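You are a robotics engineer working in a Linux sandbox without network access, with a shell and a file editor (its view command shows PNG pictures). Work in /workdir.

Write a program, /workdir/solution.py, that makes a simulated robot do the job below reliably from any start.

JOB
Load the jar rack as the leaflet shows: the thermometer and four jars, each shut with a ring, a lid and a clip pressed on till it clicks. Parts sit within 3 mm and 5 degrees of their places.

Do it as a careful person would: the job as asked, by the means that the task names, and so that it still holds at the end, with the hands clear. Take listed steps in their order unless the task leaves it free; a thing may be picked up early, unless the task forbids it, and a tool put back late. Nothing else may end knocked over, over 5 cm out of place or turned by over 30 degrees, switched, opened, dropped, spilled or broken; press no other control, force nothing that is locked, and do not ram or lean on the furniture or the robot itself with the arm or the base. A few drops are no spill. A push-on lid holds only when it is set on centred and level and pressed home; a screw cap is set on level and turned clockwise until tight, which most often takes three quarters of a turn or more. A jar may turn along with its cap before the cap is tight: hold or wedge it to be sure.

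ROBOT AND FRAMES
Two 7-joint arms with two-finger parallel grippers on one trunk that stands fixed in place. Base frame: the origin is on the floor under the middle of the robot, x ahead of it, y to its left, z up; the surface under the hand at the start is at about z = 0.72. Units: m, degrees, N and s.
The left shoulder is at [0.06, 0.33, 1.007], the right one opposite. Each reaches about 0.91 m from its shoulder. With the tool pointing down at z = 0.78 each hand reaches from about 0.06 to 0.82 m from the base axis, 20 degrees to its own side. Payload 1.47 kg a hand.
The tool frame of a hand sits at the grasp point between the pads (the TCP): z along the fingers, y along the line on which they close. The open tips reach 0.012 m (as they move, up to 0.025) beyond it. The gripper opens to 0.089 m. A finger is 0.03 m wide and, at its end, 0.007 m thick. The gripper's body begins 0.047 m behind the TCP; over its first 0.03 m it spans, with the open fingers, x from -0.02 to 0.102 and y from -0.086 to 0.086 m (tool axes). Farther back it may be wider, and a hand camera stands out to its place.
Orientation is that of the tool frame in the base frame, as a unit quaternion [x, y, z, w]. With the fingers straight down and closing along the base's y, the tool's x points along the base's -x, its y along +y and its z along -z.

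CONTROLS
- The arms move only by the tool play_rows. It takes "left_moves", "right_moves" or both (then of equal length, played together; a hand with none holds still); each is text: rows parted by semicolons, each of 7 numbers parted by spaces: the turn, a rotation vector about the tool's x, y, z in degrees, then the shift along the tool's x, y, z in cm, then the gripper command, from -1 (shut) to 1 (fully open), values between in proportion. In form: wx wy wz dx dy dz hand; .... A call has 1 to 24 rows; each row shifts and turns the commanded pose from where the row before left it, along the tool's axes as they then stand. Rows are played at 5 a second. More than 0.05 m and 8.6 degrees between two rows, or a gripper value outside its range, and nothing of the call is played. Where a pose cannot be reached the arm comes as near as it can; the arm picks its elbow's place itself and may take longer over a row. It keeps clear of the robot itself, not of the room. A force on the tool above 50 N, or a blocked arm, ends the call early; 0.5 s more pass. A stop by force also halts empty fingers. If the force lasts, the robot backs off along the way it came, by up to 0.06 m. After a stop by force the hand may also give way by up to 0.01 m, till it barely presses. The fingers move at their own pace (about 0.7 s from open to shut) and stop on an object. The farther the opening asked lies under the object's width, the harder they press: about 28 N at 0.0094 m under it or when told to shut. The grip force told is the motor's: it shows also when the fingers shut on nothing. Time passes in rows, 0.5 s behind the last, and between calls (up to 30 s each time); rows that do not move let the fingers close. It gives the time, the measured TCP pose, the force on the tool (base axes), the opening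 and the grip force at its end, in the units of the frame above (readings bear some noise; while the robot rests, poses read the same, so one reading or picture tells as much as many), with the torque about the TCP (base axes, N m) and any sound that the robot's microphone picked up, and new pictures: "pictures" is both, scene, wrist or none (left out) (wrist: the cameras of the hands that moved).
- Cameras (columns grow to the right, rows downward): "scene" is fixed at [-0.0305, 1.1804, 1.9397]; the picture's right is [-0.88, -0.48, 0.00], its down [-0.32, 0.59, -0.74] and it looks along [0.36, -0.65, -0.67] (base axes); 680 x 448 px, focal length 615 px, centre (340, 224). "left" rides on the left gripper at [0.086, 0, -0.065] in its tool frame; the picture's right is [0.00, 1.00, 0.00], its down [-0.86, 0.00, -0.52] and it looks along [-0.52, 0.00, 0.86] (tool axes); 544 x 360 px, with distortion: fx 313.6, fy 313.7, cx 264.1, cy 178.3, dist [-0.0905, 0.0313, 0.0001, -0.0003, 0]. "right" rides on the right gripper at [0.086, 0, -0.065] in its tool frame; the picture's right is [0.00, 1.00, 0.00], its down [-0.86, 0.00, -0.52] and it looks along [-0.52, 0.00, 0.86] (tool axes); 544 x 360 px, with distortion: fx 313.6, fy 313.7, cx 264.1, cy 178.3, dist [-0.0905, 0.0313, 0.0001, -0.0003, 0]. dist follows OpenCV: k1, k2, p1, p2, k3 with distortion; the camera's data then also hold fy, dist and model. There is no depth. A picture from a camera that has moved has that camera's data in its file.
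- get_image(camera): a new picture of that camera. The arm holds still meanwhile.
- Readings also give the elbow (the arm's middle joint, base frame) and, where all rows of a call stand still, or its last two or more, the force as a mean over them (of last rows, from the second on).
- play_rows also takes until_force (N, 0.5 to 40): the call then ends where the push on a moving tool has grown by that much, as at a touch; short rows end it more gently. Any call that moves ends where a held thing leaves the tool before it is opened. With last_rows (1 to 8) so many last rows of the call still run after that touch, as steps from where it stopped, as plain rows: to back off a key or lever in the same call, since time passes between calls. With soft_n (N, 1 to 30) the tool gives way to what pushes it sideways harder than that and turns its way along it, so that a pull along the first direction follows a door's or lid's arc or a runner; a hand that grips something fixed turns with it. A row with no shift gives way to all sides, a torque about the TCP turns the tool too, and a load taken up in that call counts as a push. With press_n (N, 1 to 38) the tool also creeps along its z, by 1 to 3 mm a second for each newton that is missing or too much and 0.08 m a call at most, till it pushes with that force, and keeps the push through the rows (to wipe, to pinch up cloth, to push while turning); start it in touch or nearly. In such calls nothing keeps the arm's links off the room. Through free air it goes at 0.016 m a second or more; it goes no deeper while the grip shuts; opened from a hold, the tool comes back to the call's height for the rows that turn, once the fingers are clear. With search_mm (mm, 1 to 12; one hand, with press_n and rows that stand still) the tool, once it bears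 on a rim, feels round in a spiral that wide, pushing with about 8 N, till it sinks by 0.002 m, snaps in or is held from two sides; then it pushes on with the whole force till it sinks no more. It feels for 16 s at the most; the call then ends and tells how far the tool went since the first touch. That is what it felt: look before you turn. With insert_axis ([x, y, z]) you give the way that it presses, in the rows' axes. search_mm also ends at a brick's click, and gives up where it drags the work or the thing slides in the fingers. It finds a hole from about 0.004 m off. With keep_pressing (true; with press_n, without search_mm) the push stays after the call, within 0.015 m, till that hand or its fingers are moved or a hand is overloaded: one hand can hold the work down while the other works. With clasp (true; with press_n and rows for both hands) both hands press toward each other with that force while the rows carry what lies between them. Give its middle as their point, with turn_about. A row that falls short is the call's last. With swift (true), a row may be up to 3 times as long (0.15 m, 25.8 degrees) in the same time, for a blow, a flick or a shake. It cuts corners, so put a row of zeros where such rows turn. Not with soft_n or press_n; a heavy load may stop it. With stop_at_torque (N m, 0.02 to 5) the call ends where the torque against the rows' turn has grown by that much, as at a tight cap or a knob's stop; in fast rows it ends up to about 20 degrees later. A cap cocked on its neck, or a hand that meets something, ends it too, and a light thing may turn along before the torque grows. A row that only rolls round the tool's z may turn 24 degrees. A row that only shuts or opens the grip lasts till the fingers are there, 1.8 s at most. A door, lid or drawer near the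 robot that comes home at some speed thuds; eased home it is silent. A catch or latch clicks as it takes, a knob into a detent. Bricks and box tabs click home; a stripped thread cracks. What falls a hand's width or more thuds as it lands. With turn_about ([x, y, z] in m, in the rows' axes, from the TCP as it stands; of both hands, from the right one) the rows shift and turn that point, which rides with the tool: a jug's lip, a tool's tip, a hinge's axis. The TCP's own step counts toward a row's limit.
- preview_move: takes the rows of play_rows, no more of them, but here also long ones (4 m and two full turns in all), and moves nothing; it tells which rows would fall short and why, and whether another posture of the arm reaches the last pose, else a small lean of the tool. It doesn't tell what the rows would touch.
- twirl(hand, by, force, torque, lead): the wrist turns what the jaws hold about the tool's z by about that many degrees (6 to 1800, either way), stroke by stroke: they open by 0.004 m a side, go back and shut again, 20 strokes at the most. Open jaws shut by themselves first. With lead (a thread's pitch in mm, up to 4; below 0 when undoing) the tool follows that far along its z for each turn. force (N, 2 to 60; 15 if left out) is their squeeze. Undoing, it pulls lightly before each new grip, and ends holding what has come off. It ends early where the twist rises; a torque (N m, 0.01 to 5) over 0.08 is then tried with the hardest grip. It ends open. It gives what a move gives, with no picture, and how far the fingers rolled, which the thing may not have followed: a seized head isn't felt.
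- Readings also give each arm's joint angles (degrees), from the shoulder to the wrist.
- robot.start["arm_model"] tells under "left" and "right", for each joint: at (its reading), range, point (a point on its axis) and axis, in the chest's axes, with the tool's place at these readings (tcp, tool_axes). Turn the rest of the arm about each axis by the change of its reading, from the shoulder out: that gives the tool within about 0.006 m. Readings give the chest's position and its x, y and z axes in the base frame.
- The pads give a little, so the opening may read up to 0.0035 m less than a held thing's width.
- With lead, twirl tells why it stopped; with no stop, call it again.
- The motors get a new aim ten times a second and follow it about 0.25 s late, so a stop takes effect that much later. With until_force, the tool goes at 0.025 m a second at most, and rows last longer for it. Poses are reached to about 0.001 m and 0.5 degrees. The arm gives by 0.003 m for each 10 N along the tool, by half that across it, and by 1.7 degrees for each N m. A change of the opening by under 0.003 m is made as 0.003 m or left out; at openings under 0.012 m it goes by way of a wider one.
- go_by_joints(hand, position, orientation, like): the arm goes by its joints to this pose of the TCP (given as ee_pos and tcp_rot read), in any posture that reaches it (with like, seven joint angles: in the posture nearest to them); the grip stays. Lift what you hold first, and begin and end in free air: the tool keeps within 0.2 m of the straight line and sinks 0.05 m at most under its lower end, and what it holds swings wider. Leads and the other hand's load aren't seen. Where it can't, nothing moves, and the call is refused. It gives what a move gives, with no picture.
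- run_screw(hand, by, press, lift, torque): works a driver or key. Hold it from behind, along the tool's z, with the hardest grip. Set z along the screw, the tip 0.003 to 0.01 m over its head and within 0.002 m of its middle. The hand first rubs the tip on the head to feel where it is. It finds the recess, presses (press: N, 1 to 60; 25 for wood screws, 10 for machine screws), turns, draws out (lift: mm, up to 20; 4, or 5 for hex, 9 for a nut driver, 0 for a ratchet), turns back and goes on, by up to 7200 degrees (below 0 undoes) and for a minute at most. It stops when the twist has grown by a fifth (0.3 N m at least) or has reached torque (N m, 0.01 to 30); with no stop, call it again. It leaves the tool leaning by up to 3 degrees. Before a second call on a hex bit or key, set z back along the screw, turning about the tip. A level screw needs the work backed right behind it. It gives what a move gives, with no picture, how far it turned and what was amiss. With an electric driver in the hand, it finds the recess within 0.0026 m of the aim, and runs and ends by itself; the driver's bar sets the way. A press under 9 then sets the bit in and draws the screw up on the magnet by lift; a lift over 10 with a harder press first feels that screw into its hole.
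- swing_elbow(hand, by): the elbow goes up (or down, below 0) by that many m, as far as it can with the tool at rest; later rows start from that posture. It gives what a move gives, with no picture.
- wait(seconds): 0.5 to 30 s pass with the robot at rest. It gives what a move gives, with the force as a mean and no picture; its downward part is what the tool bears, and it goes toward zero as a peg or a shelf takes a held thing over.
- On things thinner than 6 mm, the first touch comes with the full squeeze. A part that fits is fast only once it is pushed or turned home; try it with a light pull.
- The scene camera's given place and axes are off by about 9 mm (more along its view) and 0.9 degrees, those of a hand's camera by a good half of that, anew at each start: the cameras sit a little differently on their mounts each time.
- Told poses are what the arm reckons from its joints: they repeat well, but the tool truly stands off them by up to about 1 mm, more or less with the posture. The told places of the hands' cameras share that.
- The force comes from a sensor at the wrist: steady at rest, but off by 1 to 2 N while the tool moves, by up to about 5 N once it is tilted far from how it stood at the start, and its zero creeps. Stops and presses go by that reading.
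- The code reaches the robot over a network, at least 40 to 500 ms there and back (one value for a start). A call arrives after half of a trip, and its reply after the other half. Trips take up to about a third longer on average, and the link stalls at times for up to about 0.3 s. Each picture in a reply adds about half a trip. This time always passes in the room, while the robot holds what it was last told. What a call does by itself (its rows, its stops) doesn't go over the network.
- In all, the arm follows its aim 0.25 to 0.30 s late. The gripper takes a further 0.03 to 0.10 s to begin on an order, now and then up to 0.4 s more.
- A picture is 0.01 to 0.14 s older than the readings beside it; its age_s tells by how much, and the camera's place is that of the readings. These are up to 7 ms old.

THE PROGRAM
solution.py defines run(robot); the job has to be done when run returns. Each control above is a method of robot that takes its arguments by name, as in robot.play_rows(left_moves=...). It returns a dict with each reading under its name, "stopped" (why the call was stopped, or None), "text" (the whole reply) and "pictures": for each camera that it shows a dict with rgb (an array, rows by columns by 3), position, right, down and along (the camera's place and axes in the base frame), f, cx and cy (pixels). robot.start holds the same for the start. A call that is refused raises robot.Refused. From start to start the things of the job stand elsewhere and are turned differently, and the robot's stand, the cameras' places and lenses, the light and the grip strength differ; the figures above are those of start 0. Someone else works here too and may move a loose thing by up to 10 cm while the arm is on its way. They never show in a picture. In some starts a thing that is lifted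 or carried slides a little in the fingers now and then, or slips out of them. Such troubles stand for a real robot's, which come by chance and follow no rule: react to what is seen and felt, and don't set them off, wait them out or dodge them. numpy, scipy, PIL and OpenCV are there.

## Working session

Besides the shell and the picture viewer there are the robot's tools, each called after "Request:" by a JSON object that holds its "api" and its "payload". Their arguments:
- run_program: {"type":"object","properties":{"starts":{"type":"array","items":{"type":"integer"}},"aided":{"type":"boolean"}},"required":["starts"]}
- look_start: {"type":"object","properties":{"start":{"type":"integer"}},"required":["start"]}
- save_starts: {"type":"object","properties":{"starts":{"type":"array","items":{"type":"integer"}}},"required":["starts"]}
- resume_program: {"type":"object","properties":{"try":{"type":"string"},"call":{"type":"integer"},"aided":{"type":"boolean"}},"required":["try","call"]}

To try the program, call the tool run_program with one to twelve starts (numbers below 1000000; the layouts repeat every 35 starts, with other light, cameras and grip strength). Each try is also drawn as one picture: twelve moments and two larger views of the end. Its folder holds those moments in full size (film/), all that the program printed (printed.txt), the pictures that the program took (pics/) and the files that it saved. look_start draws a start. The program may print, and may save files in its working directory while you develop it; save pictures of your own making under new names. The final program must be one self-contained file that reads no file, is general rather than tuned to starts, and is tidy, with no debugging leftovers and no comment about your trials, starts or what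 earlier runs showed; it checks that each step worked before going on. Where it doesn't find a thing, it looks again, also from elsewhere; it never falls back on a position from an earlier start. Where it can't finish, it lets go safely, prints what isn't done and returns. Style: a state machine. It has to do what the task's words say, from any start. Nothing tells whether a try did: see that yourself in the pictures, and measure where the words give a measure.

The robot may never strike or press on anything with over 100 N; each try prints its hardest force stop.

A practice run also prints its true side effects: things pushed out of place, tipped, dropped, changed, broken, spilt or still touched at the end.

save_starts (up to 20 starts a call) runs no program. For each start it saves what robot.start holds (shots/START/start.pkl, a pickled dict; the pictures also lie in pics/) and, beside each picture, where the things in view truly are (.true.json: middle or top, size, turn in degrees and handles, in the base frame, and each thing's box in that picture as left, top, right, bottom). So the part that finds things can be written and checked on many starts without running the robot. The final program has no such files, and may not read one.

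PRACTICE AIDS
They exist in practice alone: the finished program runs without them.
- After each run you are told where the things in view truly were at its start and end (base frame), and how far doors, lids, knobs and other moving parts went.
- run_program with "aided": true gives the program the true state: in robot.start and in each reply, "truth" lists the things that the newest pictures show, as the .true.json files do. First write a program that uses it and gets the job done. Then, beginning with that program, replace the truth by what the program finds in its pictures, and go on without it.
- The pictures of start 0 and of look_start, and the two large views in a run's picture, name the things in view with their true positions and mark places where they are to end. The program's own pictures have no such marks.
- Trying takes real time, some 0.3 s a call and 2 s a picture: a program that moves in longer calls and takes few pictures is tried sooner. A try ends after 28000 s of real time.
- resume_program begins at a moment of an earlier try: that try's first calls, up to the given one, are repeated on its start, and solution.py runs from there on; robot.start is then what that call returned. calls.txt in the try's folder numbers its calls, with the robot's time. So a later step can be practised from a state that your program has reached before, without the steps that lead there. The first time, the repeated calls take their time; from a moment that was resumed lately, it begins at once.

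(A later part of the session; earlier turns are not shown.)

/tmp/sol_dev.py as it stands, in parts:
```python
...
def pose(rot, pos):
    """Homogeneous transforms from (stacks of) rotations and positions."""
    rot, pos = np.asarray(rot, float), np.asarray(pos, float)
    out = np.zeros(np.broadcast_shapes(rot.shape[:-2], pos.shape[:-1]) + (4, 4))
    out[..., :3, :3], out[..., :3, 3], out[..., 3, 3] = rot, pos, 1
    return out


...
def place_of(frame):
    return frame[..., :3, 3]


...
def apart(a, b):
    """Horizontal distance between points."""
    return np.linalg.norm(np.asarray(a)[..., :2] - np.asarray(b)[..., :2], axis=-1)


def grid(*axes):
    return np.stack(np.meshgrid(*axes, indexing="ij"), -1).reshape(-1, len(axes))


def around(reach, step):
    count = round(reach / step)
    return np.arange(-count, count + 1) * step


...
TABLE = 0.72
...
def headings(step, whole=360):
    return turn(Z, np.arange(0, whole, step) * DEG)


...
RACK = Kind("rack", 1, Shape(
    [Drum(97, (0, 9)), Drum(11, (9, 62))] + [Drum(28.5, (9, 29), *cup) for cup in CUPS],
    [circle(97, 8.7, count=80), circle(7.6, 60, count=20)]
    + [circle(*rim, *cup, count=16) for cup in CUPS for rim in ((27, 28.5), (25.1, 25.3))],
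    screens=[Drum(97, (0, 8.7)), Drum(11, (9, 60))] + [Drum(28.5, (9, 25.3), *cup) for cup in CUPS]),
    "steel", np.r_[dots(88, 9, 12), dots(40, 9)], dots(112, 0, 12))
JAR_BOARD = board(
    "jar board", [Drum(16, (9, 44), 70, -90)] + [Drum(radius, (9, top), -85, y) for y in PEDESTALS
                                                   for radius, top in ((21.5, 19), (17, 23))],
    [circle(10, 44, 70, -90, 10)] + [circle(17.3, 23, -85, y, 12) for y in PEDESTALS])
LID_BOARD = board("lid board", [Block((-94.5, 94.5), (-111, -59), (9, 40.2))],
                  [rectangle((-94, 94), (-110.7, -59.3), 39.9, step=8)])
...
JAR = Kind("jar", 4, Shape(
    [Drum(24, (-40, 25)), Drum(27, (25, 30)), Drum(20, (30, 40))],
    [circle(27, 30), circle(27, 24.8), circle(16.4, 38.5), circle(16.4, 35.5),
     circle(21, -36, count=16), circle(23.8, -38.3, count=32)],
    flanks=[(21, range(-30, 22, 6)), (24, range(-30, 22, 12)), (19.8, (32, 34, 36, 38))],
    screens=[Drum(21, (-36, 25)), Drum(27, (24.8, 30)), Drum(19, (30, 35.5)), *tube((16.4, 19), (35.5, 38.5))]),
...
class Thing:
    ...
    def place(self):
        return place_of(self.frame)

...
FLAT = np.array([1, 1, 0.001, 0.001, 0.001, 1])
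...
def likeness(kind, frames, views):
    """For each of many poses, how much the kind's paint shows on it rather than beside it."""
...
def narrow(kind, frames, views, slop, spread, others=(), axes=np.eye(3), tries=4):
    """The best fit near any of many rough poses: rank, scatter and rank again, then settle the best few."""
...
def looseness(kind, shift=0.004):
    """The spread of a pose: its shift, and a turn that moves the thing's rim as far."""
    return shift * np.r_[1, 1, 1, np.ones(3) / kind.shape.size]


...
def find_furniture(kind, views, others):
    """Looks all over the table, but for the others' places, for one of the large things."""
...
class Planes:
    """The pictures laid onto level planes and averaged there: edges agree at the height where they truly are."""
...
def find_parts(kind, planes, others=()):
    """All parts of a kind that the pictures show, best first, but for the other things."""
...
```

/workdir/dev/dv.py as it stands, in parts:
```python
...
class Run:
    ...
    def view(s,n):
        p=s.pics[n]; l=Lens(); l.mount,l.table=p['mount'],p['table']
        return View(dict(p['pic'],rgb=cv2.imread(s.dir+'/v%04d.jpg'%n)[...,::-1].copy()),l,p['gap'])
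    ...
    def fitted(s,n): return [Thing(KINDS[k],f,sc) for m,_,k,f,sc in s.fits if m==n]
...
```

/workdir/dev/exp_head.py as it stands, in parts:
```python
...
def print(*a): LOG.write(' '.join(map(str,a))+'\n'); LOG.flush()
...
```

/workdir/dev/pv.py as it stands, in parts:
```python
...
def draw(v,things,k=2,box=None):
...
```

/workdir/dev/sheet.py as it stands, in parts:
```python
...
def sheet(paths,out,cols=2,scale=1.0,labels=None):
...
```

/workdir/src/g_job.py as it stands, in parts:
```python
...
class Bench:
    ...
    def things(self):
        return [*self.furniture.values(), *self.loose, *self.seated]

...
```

View /workdir/out/a.png

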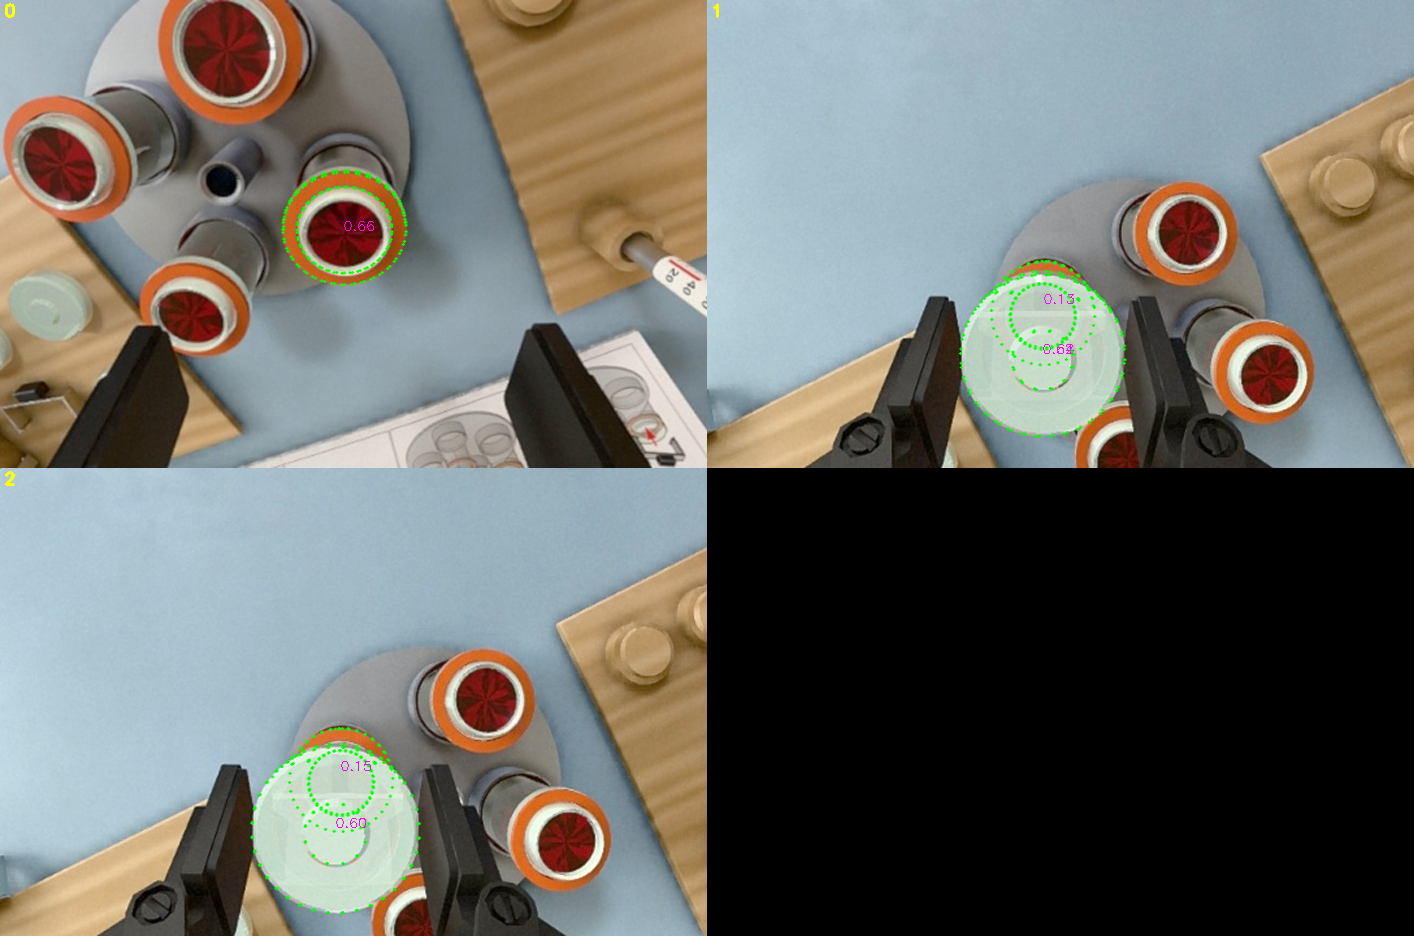

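```bash
cd /workdir && dev/lg 019_start42 0 1000 | grep -E 'rack' | cut -c1-90 | head -50; dev/lg 019_start42 103 125 'look'; dev/lg 019_start43 0 260 'look|find_parts|rack|INSPECT'
```

```text
 find_furniture rack 0.53 (747.5 -55.3 720.0) t0.0 y3.9 ERR [-0.5 1.7 -31.] t0 y-87.0
 rack 0.25 (748.1 -56.3 720.0) t0.0 y93.4 ERR [0.1 0.7 -31.] t0 y-87.0
 rack 0.28 (748.1 -56.3 720.0) t0.0 y93.4 ERR [0.1 0.7 -31.] t0 y-87.0
 rack 0.24 (748.0 -56.4 720.0) t0.0 y93.4 ERR [-0. 0.6 -31.] t0 y-87.0
 rack 0.33 (748.3 -56.3 720.0) t0.0 y93.3 ERR [0.3 0.7 -31.] t0 y-87.0
 rack 0.20 (748.1 -56.9 720.0) t0.0 y93.3 ERR [0.1 0.1 -31.] t0 y-87.0
 rack 0.22 (748.2 -56.5 720.0) t0.0 y93.3 ERR [0.2 0.5 -31.] t0 y-87.0
 rack 0.20 (748.1 -56.4 720.0) t0.0 y93.3 ERR [0.1 0.6 -31.] t0 y-87.0
 rack 0.25 (748.3 -56.4 720.0) t0.0 y93.4 ERR [0.3 0.6 -31.] t0 y-87.0
 rack 0.17 (748.0 -56.3 720.0) t0.0 y93.4 ERR [-0. 0.7 -31.] t0 y-87.0
 rack 0.19 (748.4 -56.7 720.0) t0.0 y93.3 ERR [0.4 0.3 -31.] t0 y-87.0
 rack 0.16 (748.5 -56.8 720.0) t0.0 y94.0 ERR [0.5 0.2 -31.] t0 y-87.0
 rack 0.17 (748.4 -56.4 720.0) t0.0 y93.3 ERR [0.4 0.6 -31.] t0 y-87.0
 find_furniture rack 0.10 (407.5 -163.7 720.0) t0.0 y43.6
 find_furniture rack 0.09 (417.4 86.9 720.0) t0.0 y68.7
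 find_furniture rack 0.27 (748.2 -56.0 720.0) t0.0 y3.3 ERR [0.2 1. -31.] t0 y-87.0
 find_furniture rack 0.10 (414.4 -129.5 720.0) t0.0 y65.0
 find_furniture rack 0.10 (407.5 -164.9 720.0) t0.0 y44.3
 find_furniture rack 0.11 (413.8 48.2 720.0) t0.0 y14.2
 jar 0.55 (708.2 -101.6 769.0) t0.0 ERR [0.2 0.4 -0.] t0 y77.0
 jar 0.55 (708.2 -101.5 768.6) t0.5 ERR [0.2 0.5 -0.4] t0 y77.0
 MOVE ring 0.68 (762.5 -424.3 740.5) t0.0 ERR [-0.5 0.7 0.5] t0 y90.0 right hold 0 28>28 seat 2 [789.4 -11.3 800.5] t0 held [-12. 0. 20.] cost 2.7
GRASP #103
 #105 swing_elbow 0.04160478364091458 [762.9 -425.1 832.8] F [0. 0. 0.2] gap 88.8/0.00 0.10N
 ring 0.79 (763.0 -424.3 740.5) t0.0 ERR [0. 0.7 0.5] t0 y90.0
 #109 [764. -424.4 764.3] F [0. -0.1 0.1] gap 74.0/74.00 0.00N
 left 0.7
 #110 [763.9 -424.5 764.2] F [0.2 -0.2 0.6] gap 53.2/52.00 2.30N
 #112 [763.9 -424.6 764.2] F [0.2 0. 0.3] gap 52.8/52.57 0.30N
 #114 [763.9 -424.5 764.2] F [0.5 -0.1 0.2] gap 52.8/52.47 2.60N
 #122 [763.9 -424.6 764.2] F [0.2 0. 0.1] gap 52.8/52.20 2.10N
 TROUBLE no light grip on the ring
RECOVER #123
SURVEY #0
 find_furniture jar b 0.29 (622.5 -208.7 720.0) t0.0 y0.2
 find_furniture lid b 0.34 (621.2 332.0 720.0) t0.0 y180.0
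 find_furniture leafl 0.65 (785.6 61.6 720.0) t0.0 y0.0
SURVEY #22
 #34 swing_elbow 0.03676687634554909 [319.6 559.8 1100.2] F [-0.2 0.1 0.] gap 88.4/0.00 0.10N
 find_furniture jar b 0.60 (621.4 332.1 720.0) t0.0 y-0.1
 find_furniture lid b 0.54 (622.6 -209.2 720.0) t0.0 y0.3
 find_furniture leafl 0.66 (785.8 61.7 720.0) t0.0 y-0.0
SORT_OUT #57
 refit jar 0.36 (812.2 318.7 745.8) t87.3 ERR [0.2 -0.3 0.8] t87 y-79.0
 MOVE jar 0.53 (625.9 297.5 769.0) t0.0 ERR [-0.1 -0.5 -0.] t0 y-136.0 left hold 0 10>10 seat 0 [684.9 28.5 769.] t0 held [-4.8 0. 45.] cost 2.0
GRASP #61
 jar 0.43 (626.4 297.6 769.0) t0.0 ERR [0.4 -0.4 0.] t0 y-136.0
 #66 [622.7 298.2 814.9] F [-0.2 0.2 0.1] gap 74.4/74.00 0.10N
 left 0.1
 #67 [622.7 298.3 814.9] F [-0.2 0.2 0.4] gap 53.6/44.50 24.10N
CARRY #68
 jar 0.44 (685.2 28.8 838.9) t0.2 ERR [0.2 -0.2 -0.1] t0 y-151.0
 jar 0.45 (685.1 28.9 839.0) t0.2 ERR [0.1 -0.1 0.] t0 y-151.0
 load [-4.4 0.1 45.] change [0.3 0.1 -0.] [0. -0. 0.]
PUT #70
 #71 [679.8 28.3 884.5] F [-0.4 0. -2.3] gap 53.6/44.50 24.00N
 #72 [680.4 28.4 814.8] F [1.1 0.7 -2.] gap 53.6/44.50 23.70N !touch
 left 0.2 touch
VERIFY #75
 jar 0.42 (684.5 27.7 769.0) t0.0 ERR [0.5 -0.3 0.] t0 y-151.0
 jar 0.51 (683.9 30.1 767.8) t5.2 ERR [-0.1 2.1 -1.2] t0 y-151.0
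 TROUBLE the jar does not lie as it should
RECOVER #76
 refit jar 0.39 (684.0 27.4 769.0) t0.0 ERR [0. -0.6 -0.] t0 y-151.0
 jar 0.47 (684.1 27.4 769.0) t0.0 ERR [0.1 -0.6 -0.] t0 y-151.0
 jar 0.50 (684.3 27.8 768.3) t0.9 ERR [0.3 -0.2 -0.7] t0 y-151.0
 MOVE jar 0.48 (633.1 438.3 769.0) t0.0 ERR [0.1 -0.7 0.] t0 y-173.0 left hold 0 0>0 seat 1 [597.6 35.7 769.] t0 held [-0. 0. 45.5] cost 2.0
GRASP #84
 jar 0.02 (634.3 429.5 769.0) t0.0
 TROUBLE the jar is not where it was
RECOVER #86
 refit jar 0.57 (644.0 375.8 769.0) t0.0 ERR [-0. -0.2 -0.] t0 y-174.0
 MOVE jar 0.57 (644.0 375.8 769.0) t0.0 ERR [-0. -0.2 -0.] t0 y-174.0 left hold 0 0>0 seat 1 [597.6 35.7 769.] t0 held [-0. 0. 45.5] cost 2.0
GRASP #94
 jar 0.50 (644.1 375.7 769.0) t0.0 ERR [0.1 -0.3 -0.] t0 y-174.0
 #99 [643.6 376.8 814.7] F [-0.2 0.3 0.3] gap 74.1/74.00 0.10N
 left -0.4
 #100 [643.5 376.6 815.1] F [-0.7 0.1 0.7] gap 54.1/44.50 23.30N
CARRY #101
 jar 0.16 (598.2 34.9 839.9) t0.2 ERR [2.2 -0.1 1.9] t0 y-135.0
 jar 0.31 (592.7 35.2 837.1) t4.2 ERR [-3.3 0.2 -0.9] t0 y-135.0
 load [-3.7 0.5 46.8] change [-3.7 0.5 1.4] [-0.1 -4.1 0.]
 #104 [597.8 35. 886.] F [-0.1 0.3 -1.8] gap 54.1/44.50 23.90N
 jar 0.33 (598.0 34.3 838.6) t0.2 ERR [-4. -0.7 -1.4] t4 y-135.0
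 jar 0.33 (597.9 34.3 838.6) t0.3 ERR [-4.1 -0.7 -1.4] t4 y-135.0
 load [-3.6 0.4 46.8] change [0.1 -0. -0.1] [0. 0. 0.]
PUT #105
 #106 [598.6 34.3 886.2] F [-0.3 0.3 -1.9] gap 54.1/44.50 23.20N
 #107 [598.8 34. 833.9] F [-0.2 0.2 -1.9] gap 54.1/44.50 23.20N !touch
 left 17.3 touch
CARRY #108
 jar 0.38 (598.8 33.6 838.7) t0.2 ERR [-0.2 3.6 -1.3] t4 y137.0
 jar 0.40 (598.3 32.2 839.5) t1.3 ERR [-0.7 2.2 -0.5] t4 y137.0
 load [-3.3 0.3 46.6] change [0.2 -0.1 -0.1] [0. 0. 0.]
PUT #110
 #111 [598.9 34. 886.2] F [-0.2 0.2 -1.8] gap 54.1/44.50 23.00N
 #112 [598.8 35.2 833.3] F [-0.3 0.2 -1.9] gap 54.1/44.50 23.40N !touch
 left 16.8 touch
 TROUBLE the jar did not go home
RECOVER #113
 #116 [643.7 376. 887.9] F [-0.2 0. -1.3] gap 54.1/44.50 22.90N
 #117 [643.5 375.8 816.] F [-0.2 0.2 -2.] gap 54.1/44.50 23.00N !touch
 left -1.0 touch
 refit jar 0.56 (648.3 372.1 769.0) t0.0 ERR [0.3 0.1 -0.] t0 y-174.0
 MOVE jar 0.56 (648.3 372.1 769.0) t0.0 ERR [0.3 0.1 -0.] t0 y-174.0 left hold 0 0>0 seat 1 [598.8 34.4 769.] t0 held [-0. 0. 45.5] cost 2.0
GRASP #128
 jar 0.49 (648.5 371.9 769.0) t0.0 ERR [0.5 -0.1 -0.] t0 y-174.0
 #133 [648. 372.6 815.5] F [-0.2 0.2 0.1] gap 74.1/74.00 0.10N
 left 0.2
 #134 [648. 372.4 815.4] F [-0.3 -0.2 0.2] gap 53.6/44.50 23.40N
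CARRY #135
 jar 0.18 (598.4 35.6 835.8) t0.2 ERR [-0.6 0.6 -2.2] t0 y-149.0
 jar 0.37 (595.6 36.0 836.6) t4.0 ERR [-3.4 1. -1.4] t0 y-149.0
 load [-4.1 0.5 47.3] change [-4.1 0.5 1.9] [-0.2 -4. -0.]
PUT #137
 #138 [599.8 34.3 885.2] F [-0.2 0.4 -2.1] gap 53.6/44.50 23.90N
 #139 [599.9 34.5 834.4] F [-0.3 0.3 -2.1] gap 53.6/44.50 23.00N !touch
 left 16.6 touch
CARRY #140
 jar 0.39 (599.4 33.1 839.0) t0.2 ERR [0.4 3.1 -2.] t4 y137.0
 jar 0.40 (599.2 31.8 839.5) t1.5 ERR [0.2 1.8 -1.5] t4 y137.0
 load [-3.6 0.6 46.9] change [0.5 0. -0.4] [-0. 0. -0.]
PUT #142
 #143 [598.7 34.9 886.8] F [0. 0.3 -2.] gap 53.6/44.50 23.90N
 #144 [598.9 35.7 831.8] F [0. 0.6 -2.2] gap 53.6/44.50 23.90N !touch
 left 15.0 touch
 TROUBLE the jar did not go home
RECOVER #145
 #148 [648.4 372.2 884.7] F [-0.2 0.4 -2.2] gap 53.3/44.50 22.50N
 #149 [648.6 371.6 816.6] F [-0.2 0.5 -2.] gap 53.3/44.50 22.70N !touch
 left -0.1 touch
SURVEY #152
 find_furniture jar b 0.69 (621.5 329.7 720.0) t0.0 y-0.1
 find_furniture lid b 0.72 (620.8 -209.9 720.0) t0.0 y0.0
 find_furniture leafl 0.81 (785.5 59.8 720.0) t0.0 y-0.1
SORT_OUT #165
 MOVE jar 0.50 (651.3 369.0 769.0) t0.0 ERR [-0.7 -0. -0.] t0 y-179.0 left hold 0 0>0 seat 3 [604.3 120. 769.] t0 held [-0. 0. 45.5] cost 2.0
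GRASP #170
 jar 0.50 (651.9 368.8 769.0) t0.0 ERR [-0.1 -0.2 0.] t0 y-179.0
 #175 [652.5 370.1 814.8] F [-0.2 0.7 0.2] gap 74.1/74.00 0.10N
 left -0.4
 #176 [652.7 369.7 815.2] F [-0.3 -0.2 0.9] gap 53.3/44.50 22.60N
CARRY #177
 #179 [604.6 120. 883.9] F [-0.1 0.5 -1.9] gap 53.3/44.50 22.40N
 jar 0.16 (605.3 119.2 835.1) t0.3 ERR [0.3 -0.8 -2.9] t0 y-18.0
 jar 0.30 (606.8 117.1 836.3) t4.3 ERR [1.8 -2.9 -1.7] t0 y-18.0
 load [-4. 0.6 46.7] change [-4. 0.6 1.2] [-0. -4.5 0.]
 #181 [604.4 119.9 884.8] F [-0.3 0.5 -2.] gap 53.3/44.50 22.10N
 jar 0.17 (604.7 119.5 836.9) t0.3 ERR [1.7 -3.5 -2.1] t4 y-18.0
 jar 0.35 (604.8 119.6 837.1) t0.8 ERR [1.8 -3.4 -1.9] t4 y-18.0
 load [-4.5 0. 47.] change [-0.4 -0.5 0.3] [0.7 -0.8 0.1]
PUT #182
 #183 [604. 119.5 885.3] F [-0.1 0.6 -2.] gap 53.3/44.50 22.30N
 #184 [603.6 119.1 834.2] F [-0.4 0.4 -0.8] gap 53.3/44.50 22.10N !touch
 left 17.0 touch
CARRY #185
 jar 0.37 (604.3 120.6 837.6) t0.3 ERR [0.3 -4.4 -2.4] t5 y-48.0
 jar 0.41 (603.8 121.7 837.9) t1.8 ERR [-0.2 -3.3 -2.1] t5 y-48.0
 load [-5. 0.3 47.1] change [-0.6 0.3 0.1] [0. 0. 0.]
PUT #187
 #188 [604.1 120.3 885.7] F [-0.1 0.5 -1.9] gap 53.3/44.50 22.20N
 #189 [604.5 120.1 834.2] F [0. 0.6 -1.8] gap 53.3/44.50 22.30N !touch
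 left 17.1 touch
 TROUBLE the jar did not go home
RECOVER #190
 #193 [653.1 369.4 886.5] F [-0.1 0.5 -1.8] gap 53.3/44.50 22.30N
 #194 [653. 369.3 816.8] F [0. 0.4 -1.7] gap 53.3/44.50 21.90N !touch
 left 0.1 touch
 refit jar 0.49 (658.3 364.4 769.0) t0.0 ERR [0.3 0.4 -0.] t0 y179.0
 MOVE jar 0.49 (658.3 364.4 769.0) t0.0 ERR [0.3 0.4 -0.] t0 y179.0 left hold 0 0>0 seat 3 [604.6 119.8 769.] t0 held [-0. 0. 45.5] cost 2.0
GRASP #205
 jar 0.47 (658.6 364.1 769.0) t0.0 ERR [0.6 0.1 0.] t0 y179.0
 #210 [658.1 364.5 815.] F [-0.1 0.6 0.2] gap 74.1/74.00 0.10N
 left -0.4
 #211 [658.2 364.4 815.5] F [-0.2 -0.4 0.2] gap 53.6/44.50 22.30N
CARRY #212
 jar 0.16 (604.0 119.2 837.0) t0.2 ERR [1. -0.8 -2.] t0 y-35.0
 jar 0.32 (604.8 115.7 837.0) t4.2 ERR [1.8 -4.3 -2.] t0 y-35.0
 load [-5.1 -0.7 48.] change [-5.1 -0.7 2.5] [1.2 -3.9 0.]
 #215 [601.7 122. 887.8] F [0.1 0.5 -1.8] gap 53.6/44.50 22.50N
 jar 0.38 (602.1 122.4 840.5) t0.3 ERR [1.1 -2.6 -1.5] t4 y-35.0
 jar 0.40 (601.7 122.5 840.8) t1.1 ERR [0.7 -2.5 -1.2] t4 y-35.0
 load [-3.2 -0.3 46.6] change [1.9 0.4 -1.3] [-0. -0. -0.]
PUT #216
 #217 [604.1 119.1 888.5] F [-0.1 0.6 -2.2] gap 53.6/44.50 22.50N
 #218 [604.5 119. 833.7] F [0.4 0.5 -0.7] gap 53.6/44.50 22.50N !touch
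 left 16.7 touch
CARRY #219
 jar 0.30 (602.9 117.2 835.4) t0.3 ERR [-1.1 -7.8 -4.6] t7 y-64.0
 jar 0.31 (602.8 118.4 836.0) t1.0 ERR [-1.2 -6.6 -4.] t7 y-64.0
 load [-6.8 -0.6 49.3] change [-3.6 -0.3 2.7] [-0. 0. -0.]
PUT #221
 #222 [604.3 123.1 886.2] F [-0.1 0.6 -1.7] gap 53.6/44.50 22.50N
 #223 [604.3 123.2 834.7] F [0.1 0.2 -1.] gap 53.6/44.50 22.80N !touch
 left 14.9 touch
 TROUBLE the jar did not go home
RECOVER #224
 #227 [661.8 364. 889.1] F [-0.1 0.6 -2.] gap 53.6/44.50 22.40N
 #228 [661.1 362.8 817.2] F [-0.2 0.4 -1.8] gap 53.6/44.50 22.70N !touch
 left -2.9 touch
 refit jar 0.54 (667.3 357.7 769.0) t0.0 ERR [0.3 -0.3 -0.] t0 y179.0
 MOVE jar 0.54 (667.3 357.7 769.0) t0.0 ERR [0.3 -0.3 -0.] t0 y179.0 left hold 0 0>0 seat 3 [604.8 120. 769.] t0 held [-0. 0. 45.5] cost 2.0
GRASP #243
 jar 0.47 (667.3 357.5 769.0) t0.0 ERR [0.3 -0.5 0.] t0 y179.0
 #248 [666.7 358.2 815.3] F [0.1 0.4 0.2] gap 74.1/74.00 0.00N
 left 0.4
 #249 [667.2 357.7 815.5] F [0. 0.1 0.1] gap 53.3/44.50 22.70N
CARRY #250
 #252 [604.1 121.2 885.] F [0.1 0.5 -1.8] gap 53.3/44.50 22.50N
 jar 0.16 (605.2 120.4 836.2) t0.2 ERR [0.2 -0.6 -1.8] t0 y-20.0
 jar 0.14 (606.7 118.7 837.2) t3.4 ERR [1.7 -2.3 -0.8] t0 y-20.0
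 TROUBLE the jar is not to be seen in the fingers
RECOVER #253
 #255 [667. 358.1 884.7] F [0. 0.5 -1.8] gap 53.3/44.50 22.60N
 #257 [667.1 358. 884.2] F [-0.1 0.7 -2.] gap 53.3/44.50 22.20N
 #258 [667.1 357.3 815.5] F [0.1 0.7 -1.9] gap 53.3/44.50 22.10N !touch
 left 0.6 touch
```

```bash
cd /workdir && dev/lg 019_start42 136 206 | grep -E 'gap|GRASP|PUT' | cut -c1-120; grep -l "ring" runs/0{08,09,10,11,12,13}*/log.txt 2>/dev/null; ls runs/012_start4 runs/013_start4
```

```text
GRASP #136
 #141 [764.3 -423.3 763.7] F [0.3 0.2 0.3] gap 73.6/74.00 0.10N
 #142 [763.8 -422.9 764.] F [0.1 0.3 0.1] gap 53.2/52.00 4.30N
 #144 [763.8 -422.8 763.9] F [0.3 0.1 0.5] gap 53.2/53.23 0.40N
 #147 swing_elbow 0.051196116071857256 [790.8 -10.6 898.1] F [0.3 0. -0.1] gap 53.2/0.00 0.60N
PUT #148
 #150 [791.2 -10.7 828.6] F [0.3 0.3 0.3] gap 53.2/53.23 1.20N
GRASP #154
 #156 swing_elbow 0.03651881685959624 [766.1 -363.4 832.6] F [0.4 -0.1 0.2] gap 88.8/0.00 0.00N
 #160 [766.6 -363.6 762.9] F [0.5 -0.1 0.1] gap 74.0/74.00 0.10N
 #161 [766.7 -363.5 763.1] F [0.6 0. 0.1] gap 53.6/52.00 3.80N
 #163 [766.7 -363.5 763.1] F [0.4 0. 0.2] gap 53.6/53.07 0.90N
PUT #166
 #167 [796.6 -95.3 896.3] F [0.2 -0.2 -0.1] gap 53.6/53.07 0.50N
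 #168 [796.7 -96. 827.2] F [0.3 -0.4 0.1] gap 53.6/53.07 0.30N
GRASP #172
 #177 [757.9 -303.5 760.1] F [-0.1 -0.5 0.1] gap 74.0/74.00 0.00N
 #178 [758. -303.6 760.] F [0.3 -0.4 0.2] gap 54.0/52.00 5.10N
 #180 [758. -303.6 760.] F [0.2 -0.4 0.] gap 54.0/53.50 0.90N
PUT #183
 #184 [695.9 -18.8 893.] F [0.3 -0.5 -0.2] gap 54.0/53.50 0.80N
 #185 [695.3 -18.4 824.1] F [0.4 -0.3 0.3] gap 54.0/53.50 0.30N
GRASP #189
 #194 [760.4 -237.3 760.7] F [0.1 -0.1 0.1] gap 74.0/74.00 0.20N
 #195 [760.4 -237.3 760.7] F [0.3 0.1 -0.1] gap 54.0/52.00 4.50N
 #197 [760.4 -237.3 760.7] F [0.4 0.2 0.] gap 54.0/53.30 0.50N
 #200 swing_elbow 0.04691116687753949 [706.7 -100.3 892.9] F [0.3 -0.3 -0.4] gap 54.0/0.00 0.80N
PUT #201
 #202 [705.1 -101.3 894.1] F [0.1 -0.2 -0.4] gap 54.0/53.30 0.90N
 #203 [705.1 -100.3 824.8] F [0.3 -0.6 -0.1] gap 54.0/53.30 0.80N
runs/012_start4:
calls.txt
film
film.png
log.txt
pics
printed.txt
solution.py

runs/013_start4:
calls.txt
film
film.png
log.txt
pics
printed.txt
solution.py
```

```bash
cd /workdir && dev/lg 019_start36 150 330 'look|find_parts|rack|INSPECT|F \[' | head -90; cat runs/019_start36/printed.txt | tail -30 | cut -c1-200
```

```text
 refit jar 0.59 (626.7 323.5 769.0) t0.0 ERR [-0.3 -0.5 -0.] t0 y-90.0
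 MOVE jar 0.59 (626.7 323.5 769.0) t0.0 ERR [-0.3 -0.5 -0.] t0 y-90.0 left hold 0 0>0 seat 2 [650.5 100.6 769.] t0 held [-0. 0. 45.5] cost 2.0
GRASP #153
 jar 0.57 (627.0 323.3 769.0) t0.0 ERR [0. -0.7 -0.] t0 y-90.0
 left -0.6
CARRY #160
 jar 0.19 (651.6 100.5 832.0) t0.3 ERR [0.6 0.5 -2.] t0 y-172.0
 jar 0.47 (650.8 99.2 835.0) t1.1 ERR [-0.2 -0.8 1.] t0 y-172.0
 load [0.5 -0.1 47.7] change [0.5 -0.1 2.2] [0. -0.9 0.]
PUT #162
 left 1.1 touch
VERIFY #167
 jar 0.57 (651.0 101.2 769.0) t0.0 ERR [-0. -0.8 0.] t0 y-172.0
 jar 0.61 (651.5 101.8 767.6) t0.3 ERR [0.5 -0.2 -1.4] t0 y-172.0
 MOVE jar 0.67 (731.2 452.5 769.0) t0.0 ERR [-0.8 -0.5 -0.] t0 y-142.0 left hold 0 10>10 seat 0 [640.5 15.3 769.] t0 held [-4.8 0. 45.] cost 2.0
GRASP #168
 jar 0.58 (732.5 452.8 769.0) t0.0 ERR [0.5 -0.2 0.] t0 y-142.0
 left -0.3
CARRY #175
 jar 0.53 (640.0 15.0 836.9) t0.1 ERR [0. -0. -1.1] t0 y-179.0
 jar 0.55 (640.1 14.9 837.3) t0.2 ERR [0.1 -0.1 -0.7] t0 y-179.0
 load [-5.4 0.1 45.7] change [-0.7 0.1 0.7] [-0. -0. -0.]
PUT #177
 left -1.0 touch
VERIFY #182
 jar 0.56 (641.8 14.7 769.0) t0.0 ERR [0.8 -0.3 -0.] t0 y-180.0
 jar 0.60 (639.7 13.9 767.6) t3.8 ERR [-1.3 -1.1 -1.4] t0 y-180.0
 MOVE jar 0.57 (815.2 329.4 745.8) t87.3 ERR [0.2 -0.6 -0.2] t87 y-76.0 left hold 1 23>23 seat None [404. -133.5 745.8] t87 held [9.9 0. 19.6] cost 5.8
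GRASP #183
 jar 0.50 (815.3 329.0 745.9) t87.3 ERR [0.3 -1. -0.1] t87 y-76.0
 left -0.4
CARRY #190
 jar 0.52 (404.4 -132.7 814.2) t87.3 ERR [0.4 0.3 1.2] t87 y-13.0
 jar 0.53 (404.4 -132.6 814.1) t87.1 ERR [0.4 0.4 1.1] t87 y-13.0
 load [10.6 -0.1 19.6] change [0.7 -0.1 -0.] [0. 0. -0.]
PUT #192
 left 0.4 touch
VERIFY #197
 jar 0.40 (405.9 -134.7 745.8) t87.3 ERR [0.9 -0.7 -0.2] t87 y-15.0
 jar 0.50 (404.8 -134.1 742.9) t86.6 ERR [-0.2 -0.1 -3.1] t87 y-15.0
 MOVE jar 0.40 (405.9 -134.7 745.8) t87.3 ERR [0.9 -0.7 -0.2] t87 y-15.0 right hold 1 -27>60 seat 1 [554.9 25.3 769.] t0 held [1.7 0. 17.9] cost 3.0
GRASP #198
 jar 0.20 (403.9 -133.2 745.8) t87.3 ERR [-1.1 0.8 -0.2] t87 y-15.0
 TROUBLE the jar is not where it was
RECOVER #203
 refit jar 0.46 (403.7 -133.2 745.9) t87.3 ERR [-1.3 0.8 -0.1] t87 y-15.0
 MOVE jar 0.46 (403.7 -133.2 745.9) t87.3 ERR [-1.3 0.8 -0.1] t87 y-15.0 right hold 1 -27>60 seat 1 [554.9 25.3 769.] t0 held [1.7 0. 17.9] cost 3.0
GRASP #211
 jar 0.20 (404.0 -133.2 745.8) t87.3 ERR [-1. 0.8 -0.2] t87 y-15.0
 TROUBLE the jar is not where it was
RECOVER #213
 refit jar 0.46 (403.8 -133.4 745.8) t87.3 ERR [-1.2 0.6 -0.2] t87 y-15.0
 MOVE jar 0.46 (403.8 -133.4 745.8) t87.3 ERR [-1.2 0.6 -0.2] t87 y-15.0 right hold 1 -27>60 seat 1 [554.9 25.3 769.] t0 held [1.7 0. 17.9] cost 3.0
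GRASP #221
 jar 0.19 (404.0 -133.0 745.8) t87.3 ERR [-1. 1. -0.2] t87 y-15.0
 TROUBLE the jar is not where it was
RECOVER #223
 refit jar 0.48 (403.7 -133.2 745.1) t86.1 ERR [-1.3 0.8 -0.9] t87 y-15.0
 MOVE jar 0.48 (403.7 -133.2 745.1) t86.1 ERR [-1.3 0.8 -0.9] t87 y-15.0 right hold 1 -26>60 seat 1 [554.9 25.3 769.] t0 held [1.7 0. 17.9] cost 3.0
GRASP #231
 jar 0.19 (404.6 -133.0 745.1) t86.1 ERR [-0.4 1. -0.9] t87 y-15.0
 TROUBLE the jar is not where it was
RECOVER #233
SURVEY #233
 find_furniture jar b 0.65 (620.7 330.0 720.0) t0.0 y-0.1
 find_furniture lid b 0.56 (620.4 -208.7 720.0) t0.0 y1.4
 find_furniture leafl 0.70 (784.7 60.6 720.0) t0.0 y0.0
SORT_OUT #247
 refit jar 0.51 (403.2 -133.6 745.9) t87.3 ERR [-1.8 0.4 -0.1] t87 y-15.0
 MOVE jar 0.51 (403.2 -133.6 745.9) t87.3 ERR [-1.8 0.4 -0.1] t87 y-15.0 right hold 1 -27>60 seat 1 [553.9 25.4 769.] t0 held [1.7 0. 17.9] cost 3.0
GRASP #251
 jar 0.18 (404.1 -133.0 745.9) t87.3 ERR [-0.9 1. -0.1] t87 y-15.0
 TROUBLE the jar is not where it was
RECOVER #253
 refit jar 0.53 (403.4 -133.7 745.8) t87.3 ERR [-1.6 0.3 -0.2] t87 y-15.0
 MOVE jar 0.53 (403.4 -133.7 745.8) t87.3 ERR [-1.6 0.3 -0.2] t87 y-15.0 right hold 1 -27>60 seat 1 [553.9 25.4 769.] t0 held [1.7 0. 17.9] cost 3.0
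GRASP #261
 jar 0.19 (404.1 -133.1 745.9) t87.3 ERR [-0.9 0.9 -0.1] t87 y-15.0
 TROUBLE the jar is not where it was
RECOVER #263
COMB #271
Trouble: the jar did not go home.
Trouble: the jar did not go home.
Trouble: the jar did not go home.
Trouble: the jar is not where it was.
Trouble: the jar is not where it was.
Trouble: the jar is not where it was.
Trouble: the jar is not where it was.
Trouble: the jar is not where it was.
Trouble: the jar is not where it was.
Trouble: the jar is not where it was.
Trouble: the jar is not where it was.
Trouble: the jar is not where it was.
Trouble: the jar is not where it was.
Trouble: the jar is not where it was.
Trouble: the jar is not where it was.
Trouble: the jar is not where it was.
Not done: jar, ring, lid, clip, thermometer.
```

```bash
cd /workdir && dev/r <<'E'
r=Run('019_start36')
ims=[]
for n in sorted(r.pics):
    if n in (198,203,213,272,274,276,278):
        v=r.view(n); f=[t for t in r.fitted(n) if t.kind is JAR]
        print(n,[(t.kind.name,round(t.score,2)) for t in f])
        if f:
            oth=[t for t in r.things(n) if apart(t.place,f[0].place)>.01]
            t=narrow(JAR,f[0].frame[None],[v],.004,FLAT*looseness(JAR),oth); print('  new',t.score,t.place*1000,likeness(JAR,t.frame[None],[v])); f=[t]
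        ims.append(draw(v,f,1.2))
sheet(ims[:4],'out/a.png',2)
E
dev/lg 019_start36 263 300 | head -40
```

```text
198 [('jar', np.float64(0.4)), ('jar', np.float64(0.5))]
  new 0.37987796332046264 [ 404.5 -133.8  745.8] [0.7]
203 [('jar', np.float64(0.2))]
  new 0.6302459703238512 [ 403.9 -133.2  745.8] [0.9]
213 [('jar', np.float64(0.2))]
  new 0.6173211756944877 [ 403.8 -133.1  745.8] [0.9]
274 []
276 []
278 []
 #263 look right [36 17 0 117 -11 71 -17]
 jar 0.19 (404.1 -133.1 745.9) t87.3 ERR [-0.9 0.9 -0.1] t87 y-15.0
 TROUBLE the jar is not where it was
RECOVER #263
INSPECT #263
 #265 look right [32 -1 1 131 1 49 -28]
 #267 look right [20 1 -9 131 23 51 8]
 find_parts jar 0.53 (403.9 -133.7 745.8) t87.3 ERR [-1.1 0.3 -0.2] t87 y-15.0
INSPECT #267
 #269 look right [29 -1 1 140 0 41 0]
 #271 look right [34 -1 6 140 -15 44 -69]
COMB #271
INSPECT #271
 #274 look left [14 22 -11 101 4 57 62]
 #276 look left [28 19 -4 109 -34 50 36]
INSPECT #276
 #278 look left [24 17 0 109 -17 55 26]
 #280 look left [16 -4 -6 139 -3 32 79]
INSPECT #280
 #282 look left [15 27 -9 98 6 42 70]
 #284 look left [28 43 -4 73 -28 61 28]
INSPECT #284
 #286 look left [7 45 -8 68 8 54 65]
 #288 look left [14 40 1 82 -28 39 -7]
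INSPECT #288
 #290 look left [-4 33 6 86 -15 50 -29]
 #292 look left [-14 38 -1 78 13 56 16]
INSPECT #292
 #294 look left [-10 14 2 112 -1 53 -8]
 #296 look left [-18 6 -7 127 25 45 27]
INSPECT #296
 #298 look left [-2 -11 11 142 1 48 38]
 #300 look left [10 -2 22 134 -20 55 3]
INSPECT #300
```

View /workdir/out/a.png

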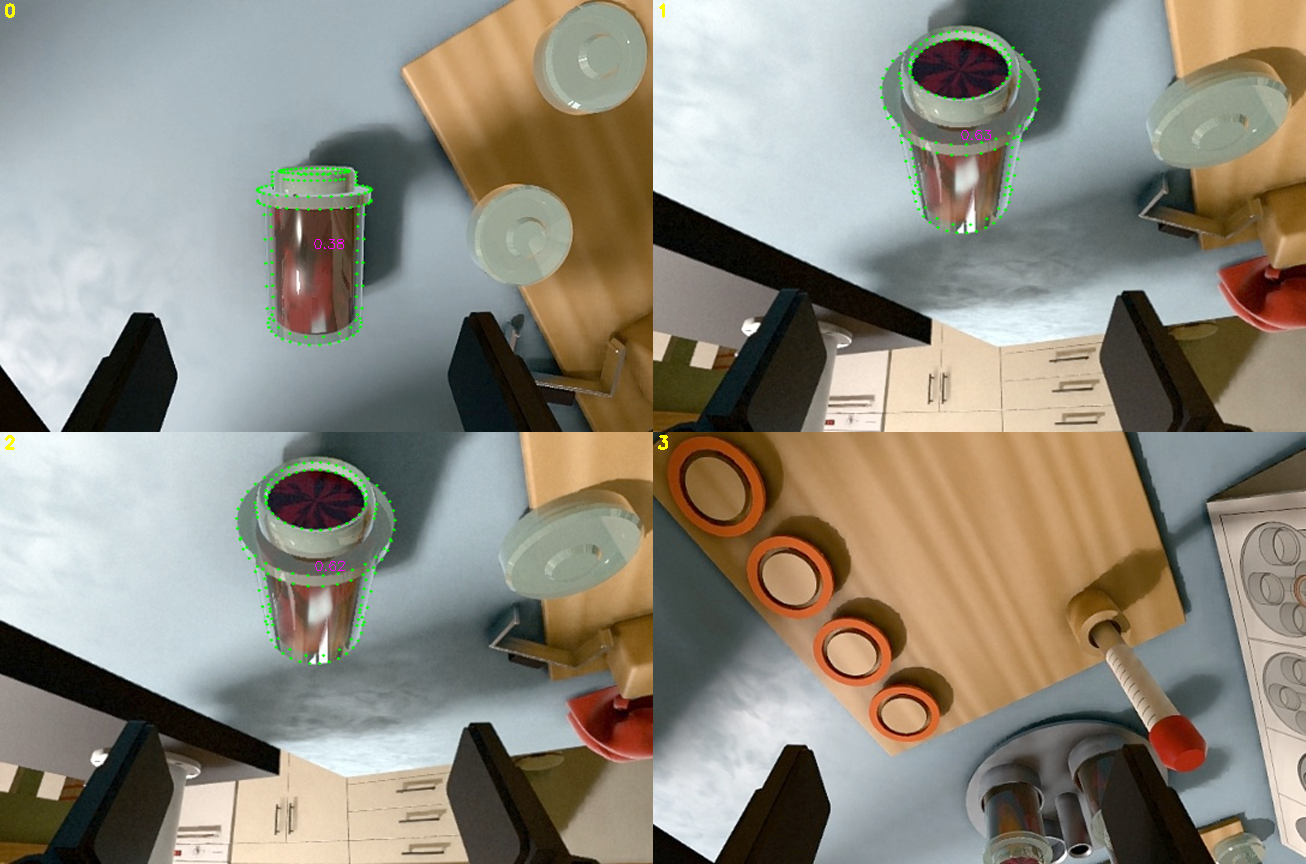

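```bash
cd /workdir && dev/r <<'E'
r=Run('019_start36')
V=[r.view(n) for n in (269,271)]
c=np.array([.4039,-.1337,.7458])
f=find_parts(JAR,Planes(V,c,(.03,.03)),r.things(269)); print([(t.score,t.place*1000) for t in f])
ims=[draw(v,f,1) for v in V]
r=Run('019_start43')
ns=sorted(r.pics)[:8]; print([(n,r.pics[n]['side'],round(r.pics[n]['gap'],3)) for n in ns])
V=[]
for n in ns:
    if r.pics[n]['gap']>.08:
        later=[m for m in sorted(r.pics) if m>22 and r.pics[m]['side']==r.pics[n]['side']][0]
        r.pics[n]['mount']=r.pics[later]['mount']; r.pics[n]['table']=r.pics[later]['table']; V.append(r.view(n))
print(len(V))
rack=find_furniture(RACK,V,[]); print(rack.score,rack.place)
for kind in JAR_BOARD,LID_BOARD:
    spots = grid(np.arange(0.25, 1.05, 0.035), around(0.7, 0.035), [TABLE])
    spots=spots[apart(spots,rack.place)>.1]
    frames = pose(headings(15)[:6, None], spots).reshape(-1, 4, 4)
    l=likeness(kind, frames, V); frames = frames[np.argsort(-l)]
    for _ in range(3):
        best = frames[apart(place_of(frames), place_of(frames[0])) < 0.1][:12]
        frames = frames[apart(place_of(frames), place_of(frames[0])) > 0.2]
        print(kind.name,place_of(best[0])*1000,likeness(kind,best[:1],V)*100,[(round(t.score,2),tuple((t.place[:2]*1000).astype(int).tolist())) for tw in headings(90) for t in [narrow(kind, best @ pose(tw, 0 * Z), V, 0.02, FLAT * looseness(kind), tries=1)]])
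sheet(ims+[draw(v,[],1) for v in V[:4]],'out/a.png',3)
E
```

```text
[(np.float64(0.48255567656776827), array([ 403.4, -133.2,  745.8]))]
[(5, 'left', 0.089), (7, 'left', 0.089), (9, 'left', 0.089), (11, 'left', 0.03), (15, 'right', 0.089), (17, 'right', 0.089), (19, 'right', 0.089), (21, 'right', 0.03)]
6
0.4816805265363924 [0.6 0.1 0.7]
jar board [ 635. -210.  720.] [93.8] [(np.float64(0.29), (622, -208)), (np.float64(0.16), (624, -202)), (np.float64(0.28), (622, -208)), (np.float64(0.14), (625, -202))]
jar board [ 425. -175.  720.] [60.4] [(np.float64(0.09), (408, -200)), (np.float64(0.05), (416, -173)), (np.float64(0.07), (406, -151)), (np.float64(0.07), (404, -193))]
jar board [635. 350. 720.] [55.4] [(np.float64(0.56), (621, 332)), (np.float64(0.31), (621, 332)), (np.float64(0.31), (621, 332)), (np.float64(0.56), (621, 332))]
lid board [ 635. -210.  720.] [93.8] [(np.float64(0.54), (622, -209)), (np.float64(0.19), (625, -202)), (np.float64(0.26), (622, -208)), (np.float64(0.54), (622, -209))]
lid board [ 425. -175.  720.] [60.4] [(np.float64(0.06), (406, -179)), (np.float64(0.09), (401, -170)), (np.float64(0.06), (397, -171)), (np.float64(0.09), (403, -191))]
lid board [635. 350. 720.] [55.4] [(np.float64(0.22), (624, 326)), (np.float64(0.2), (624, 326)), (np.float64(0.31), (621, 331)), (np.float64(0.19), (622, 325))]
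```

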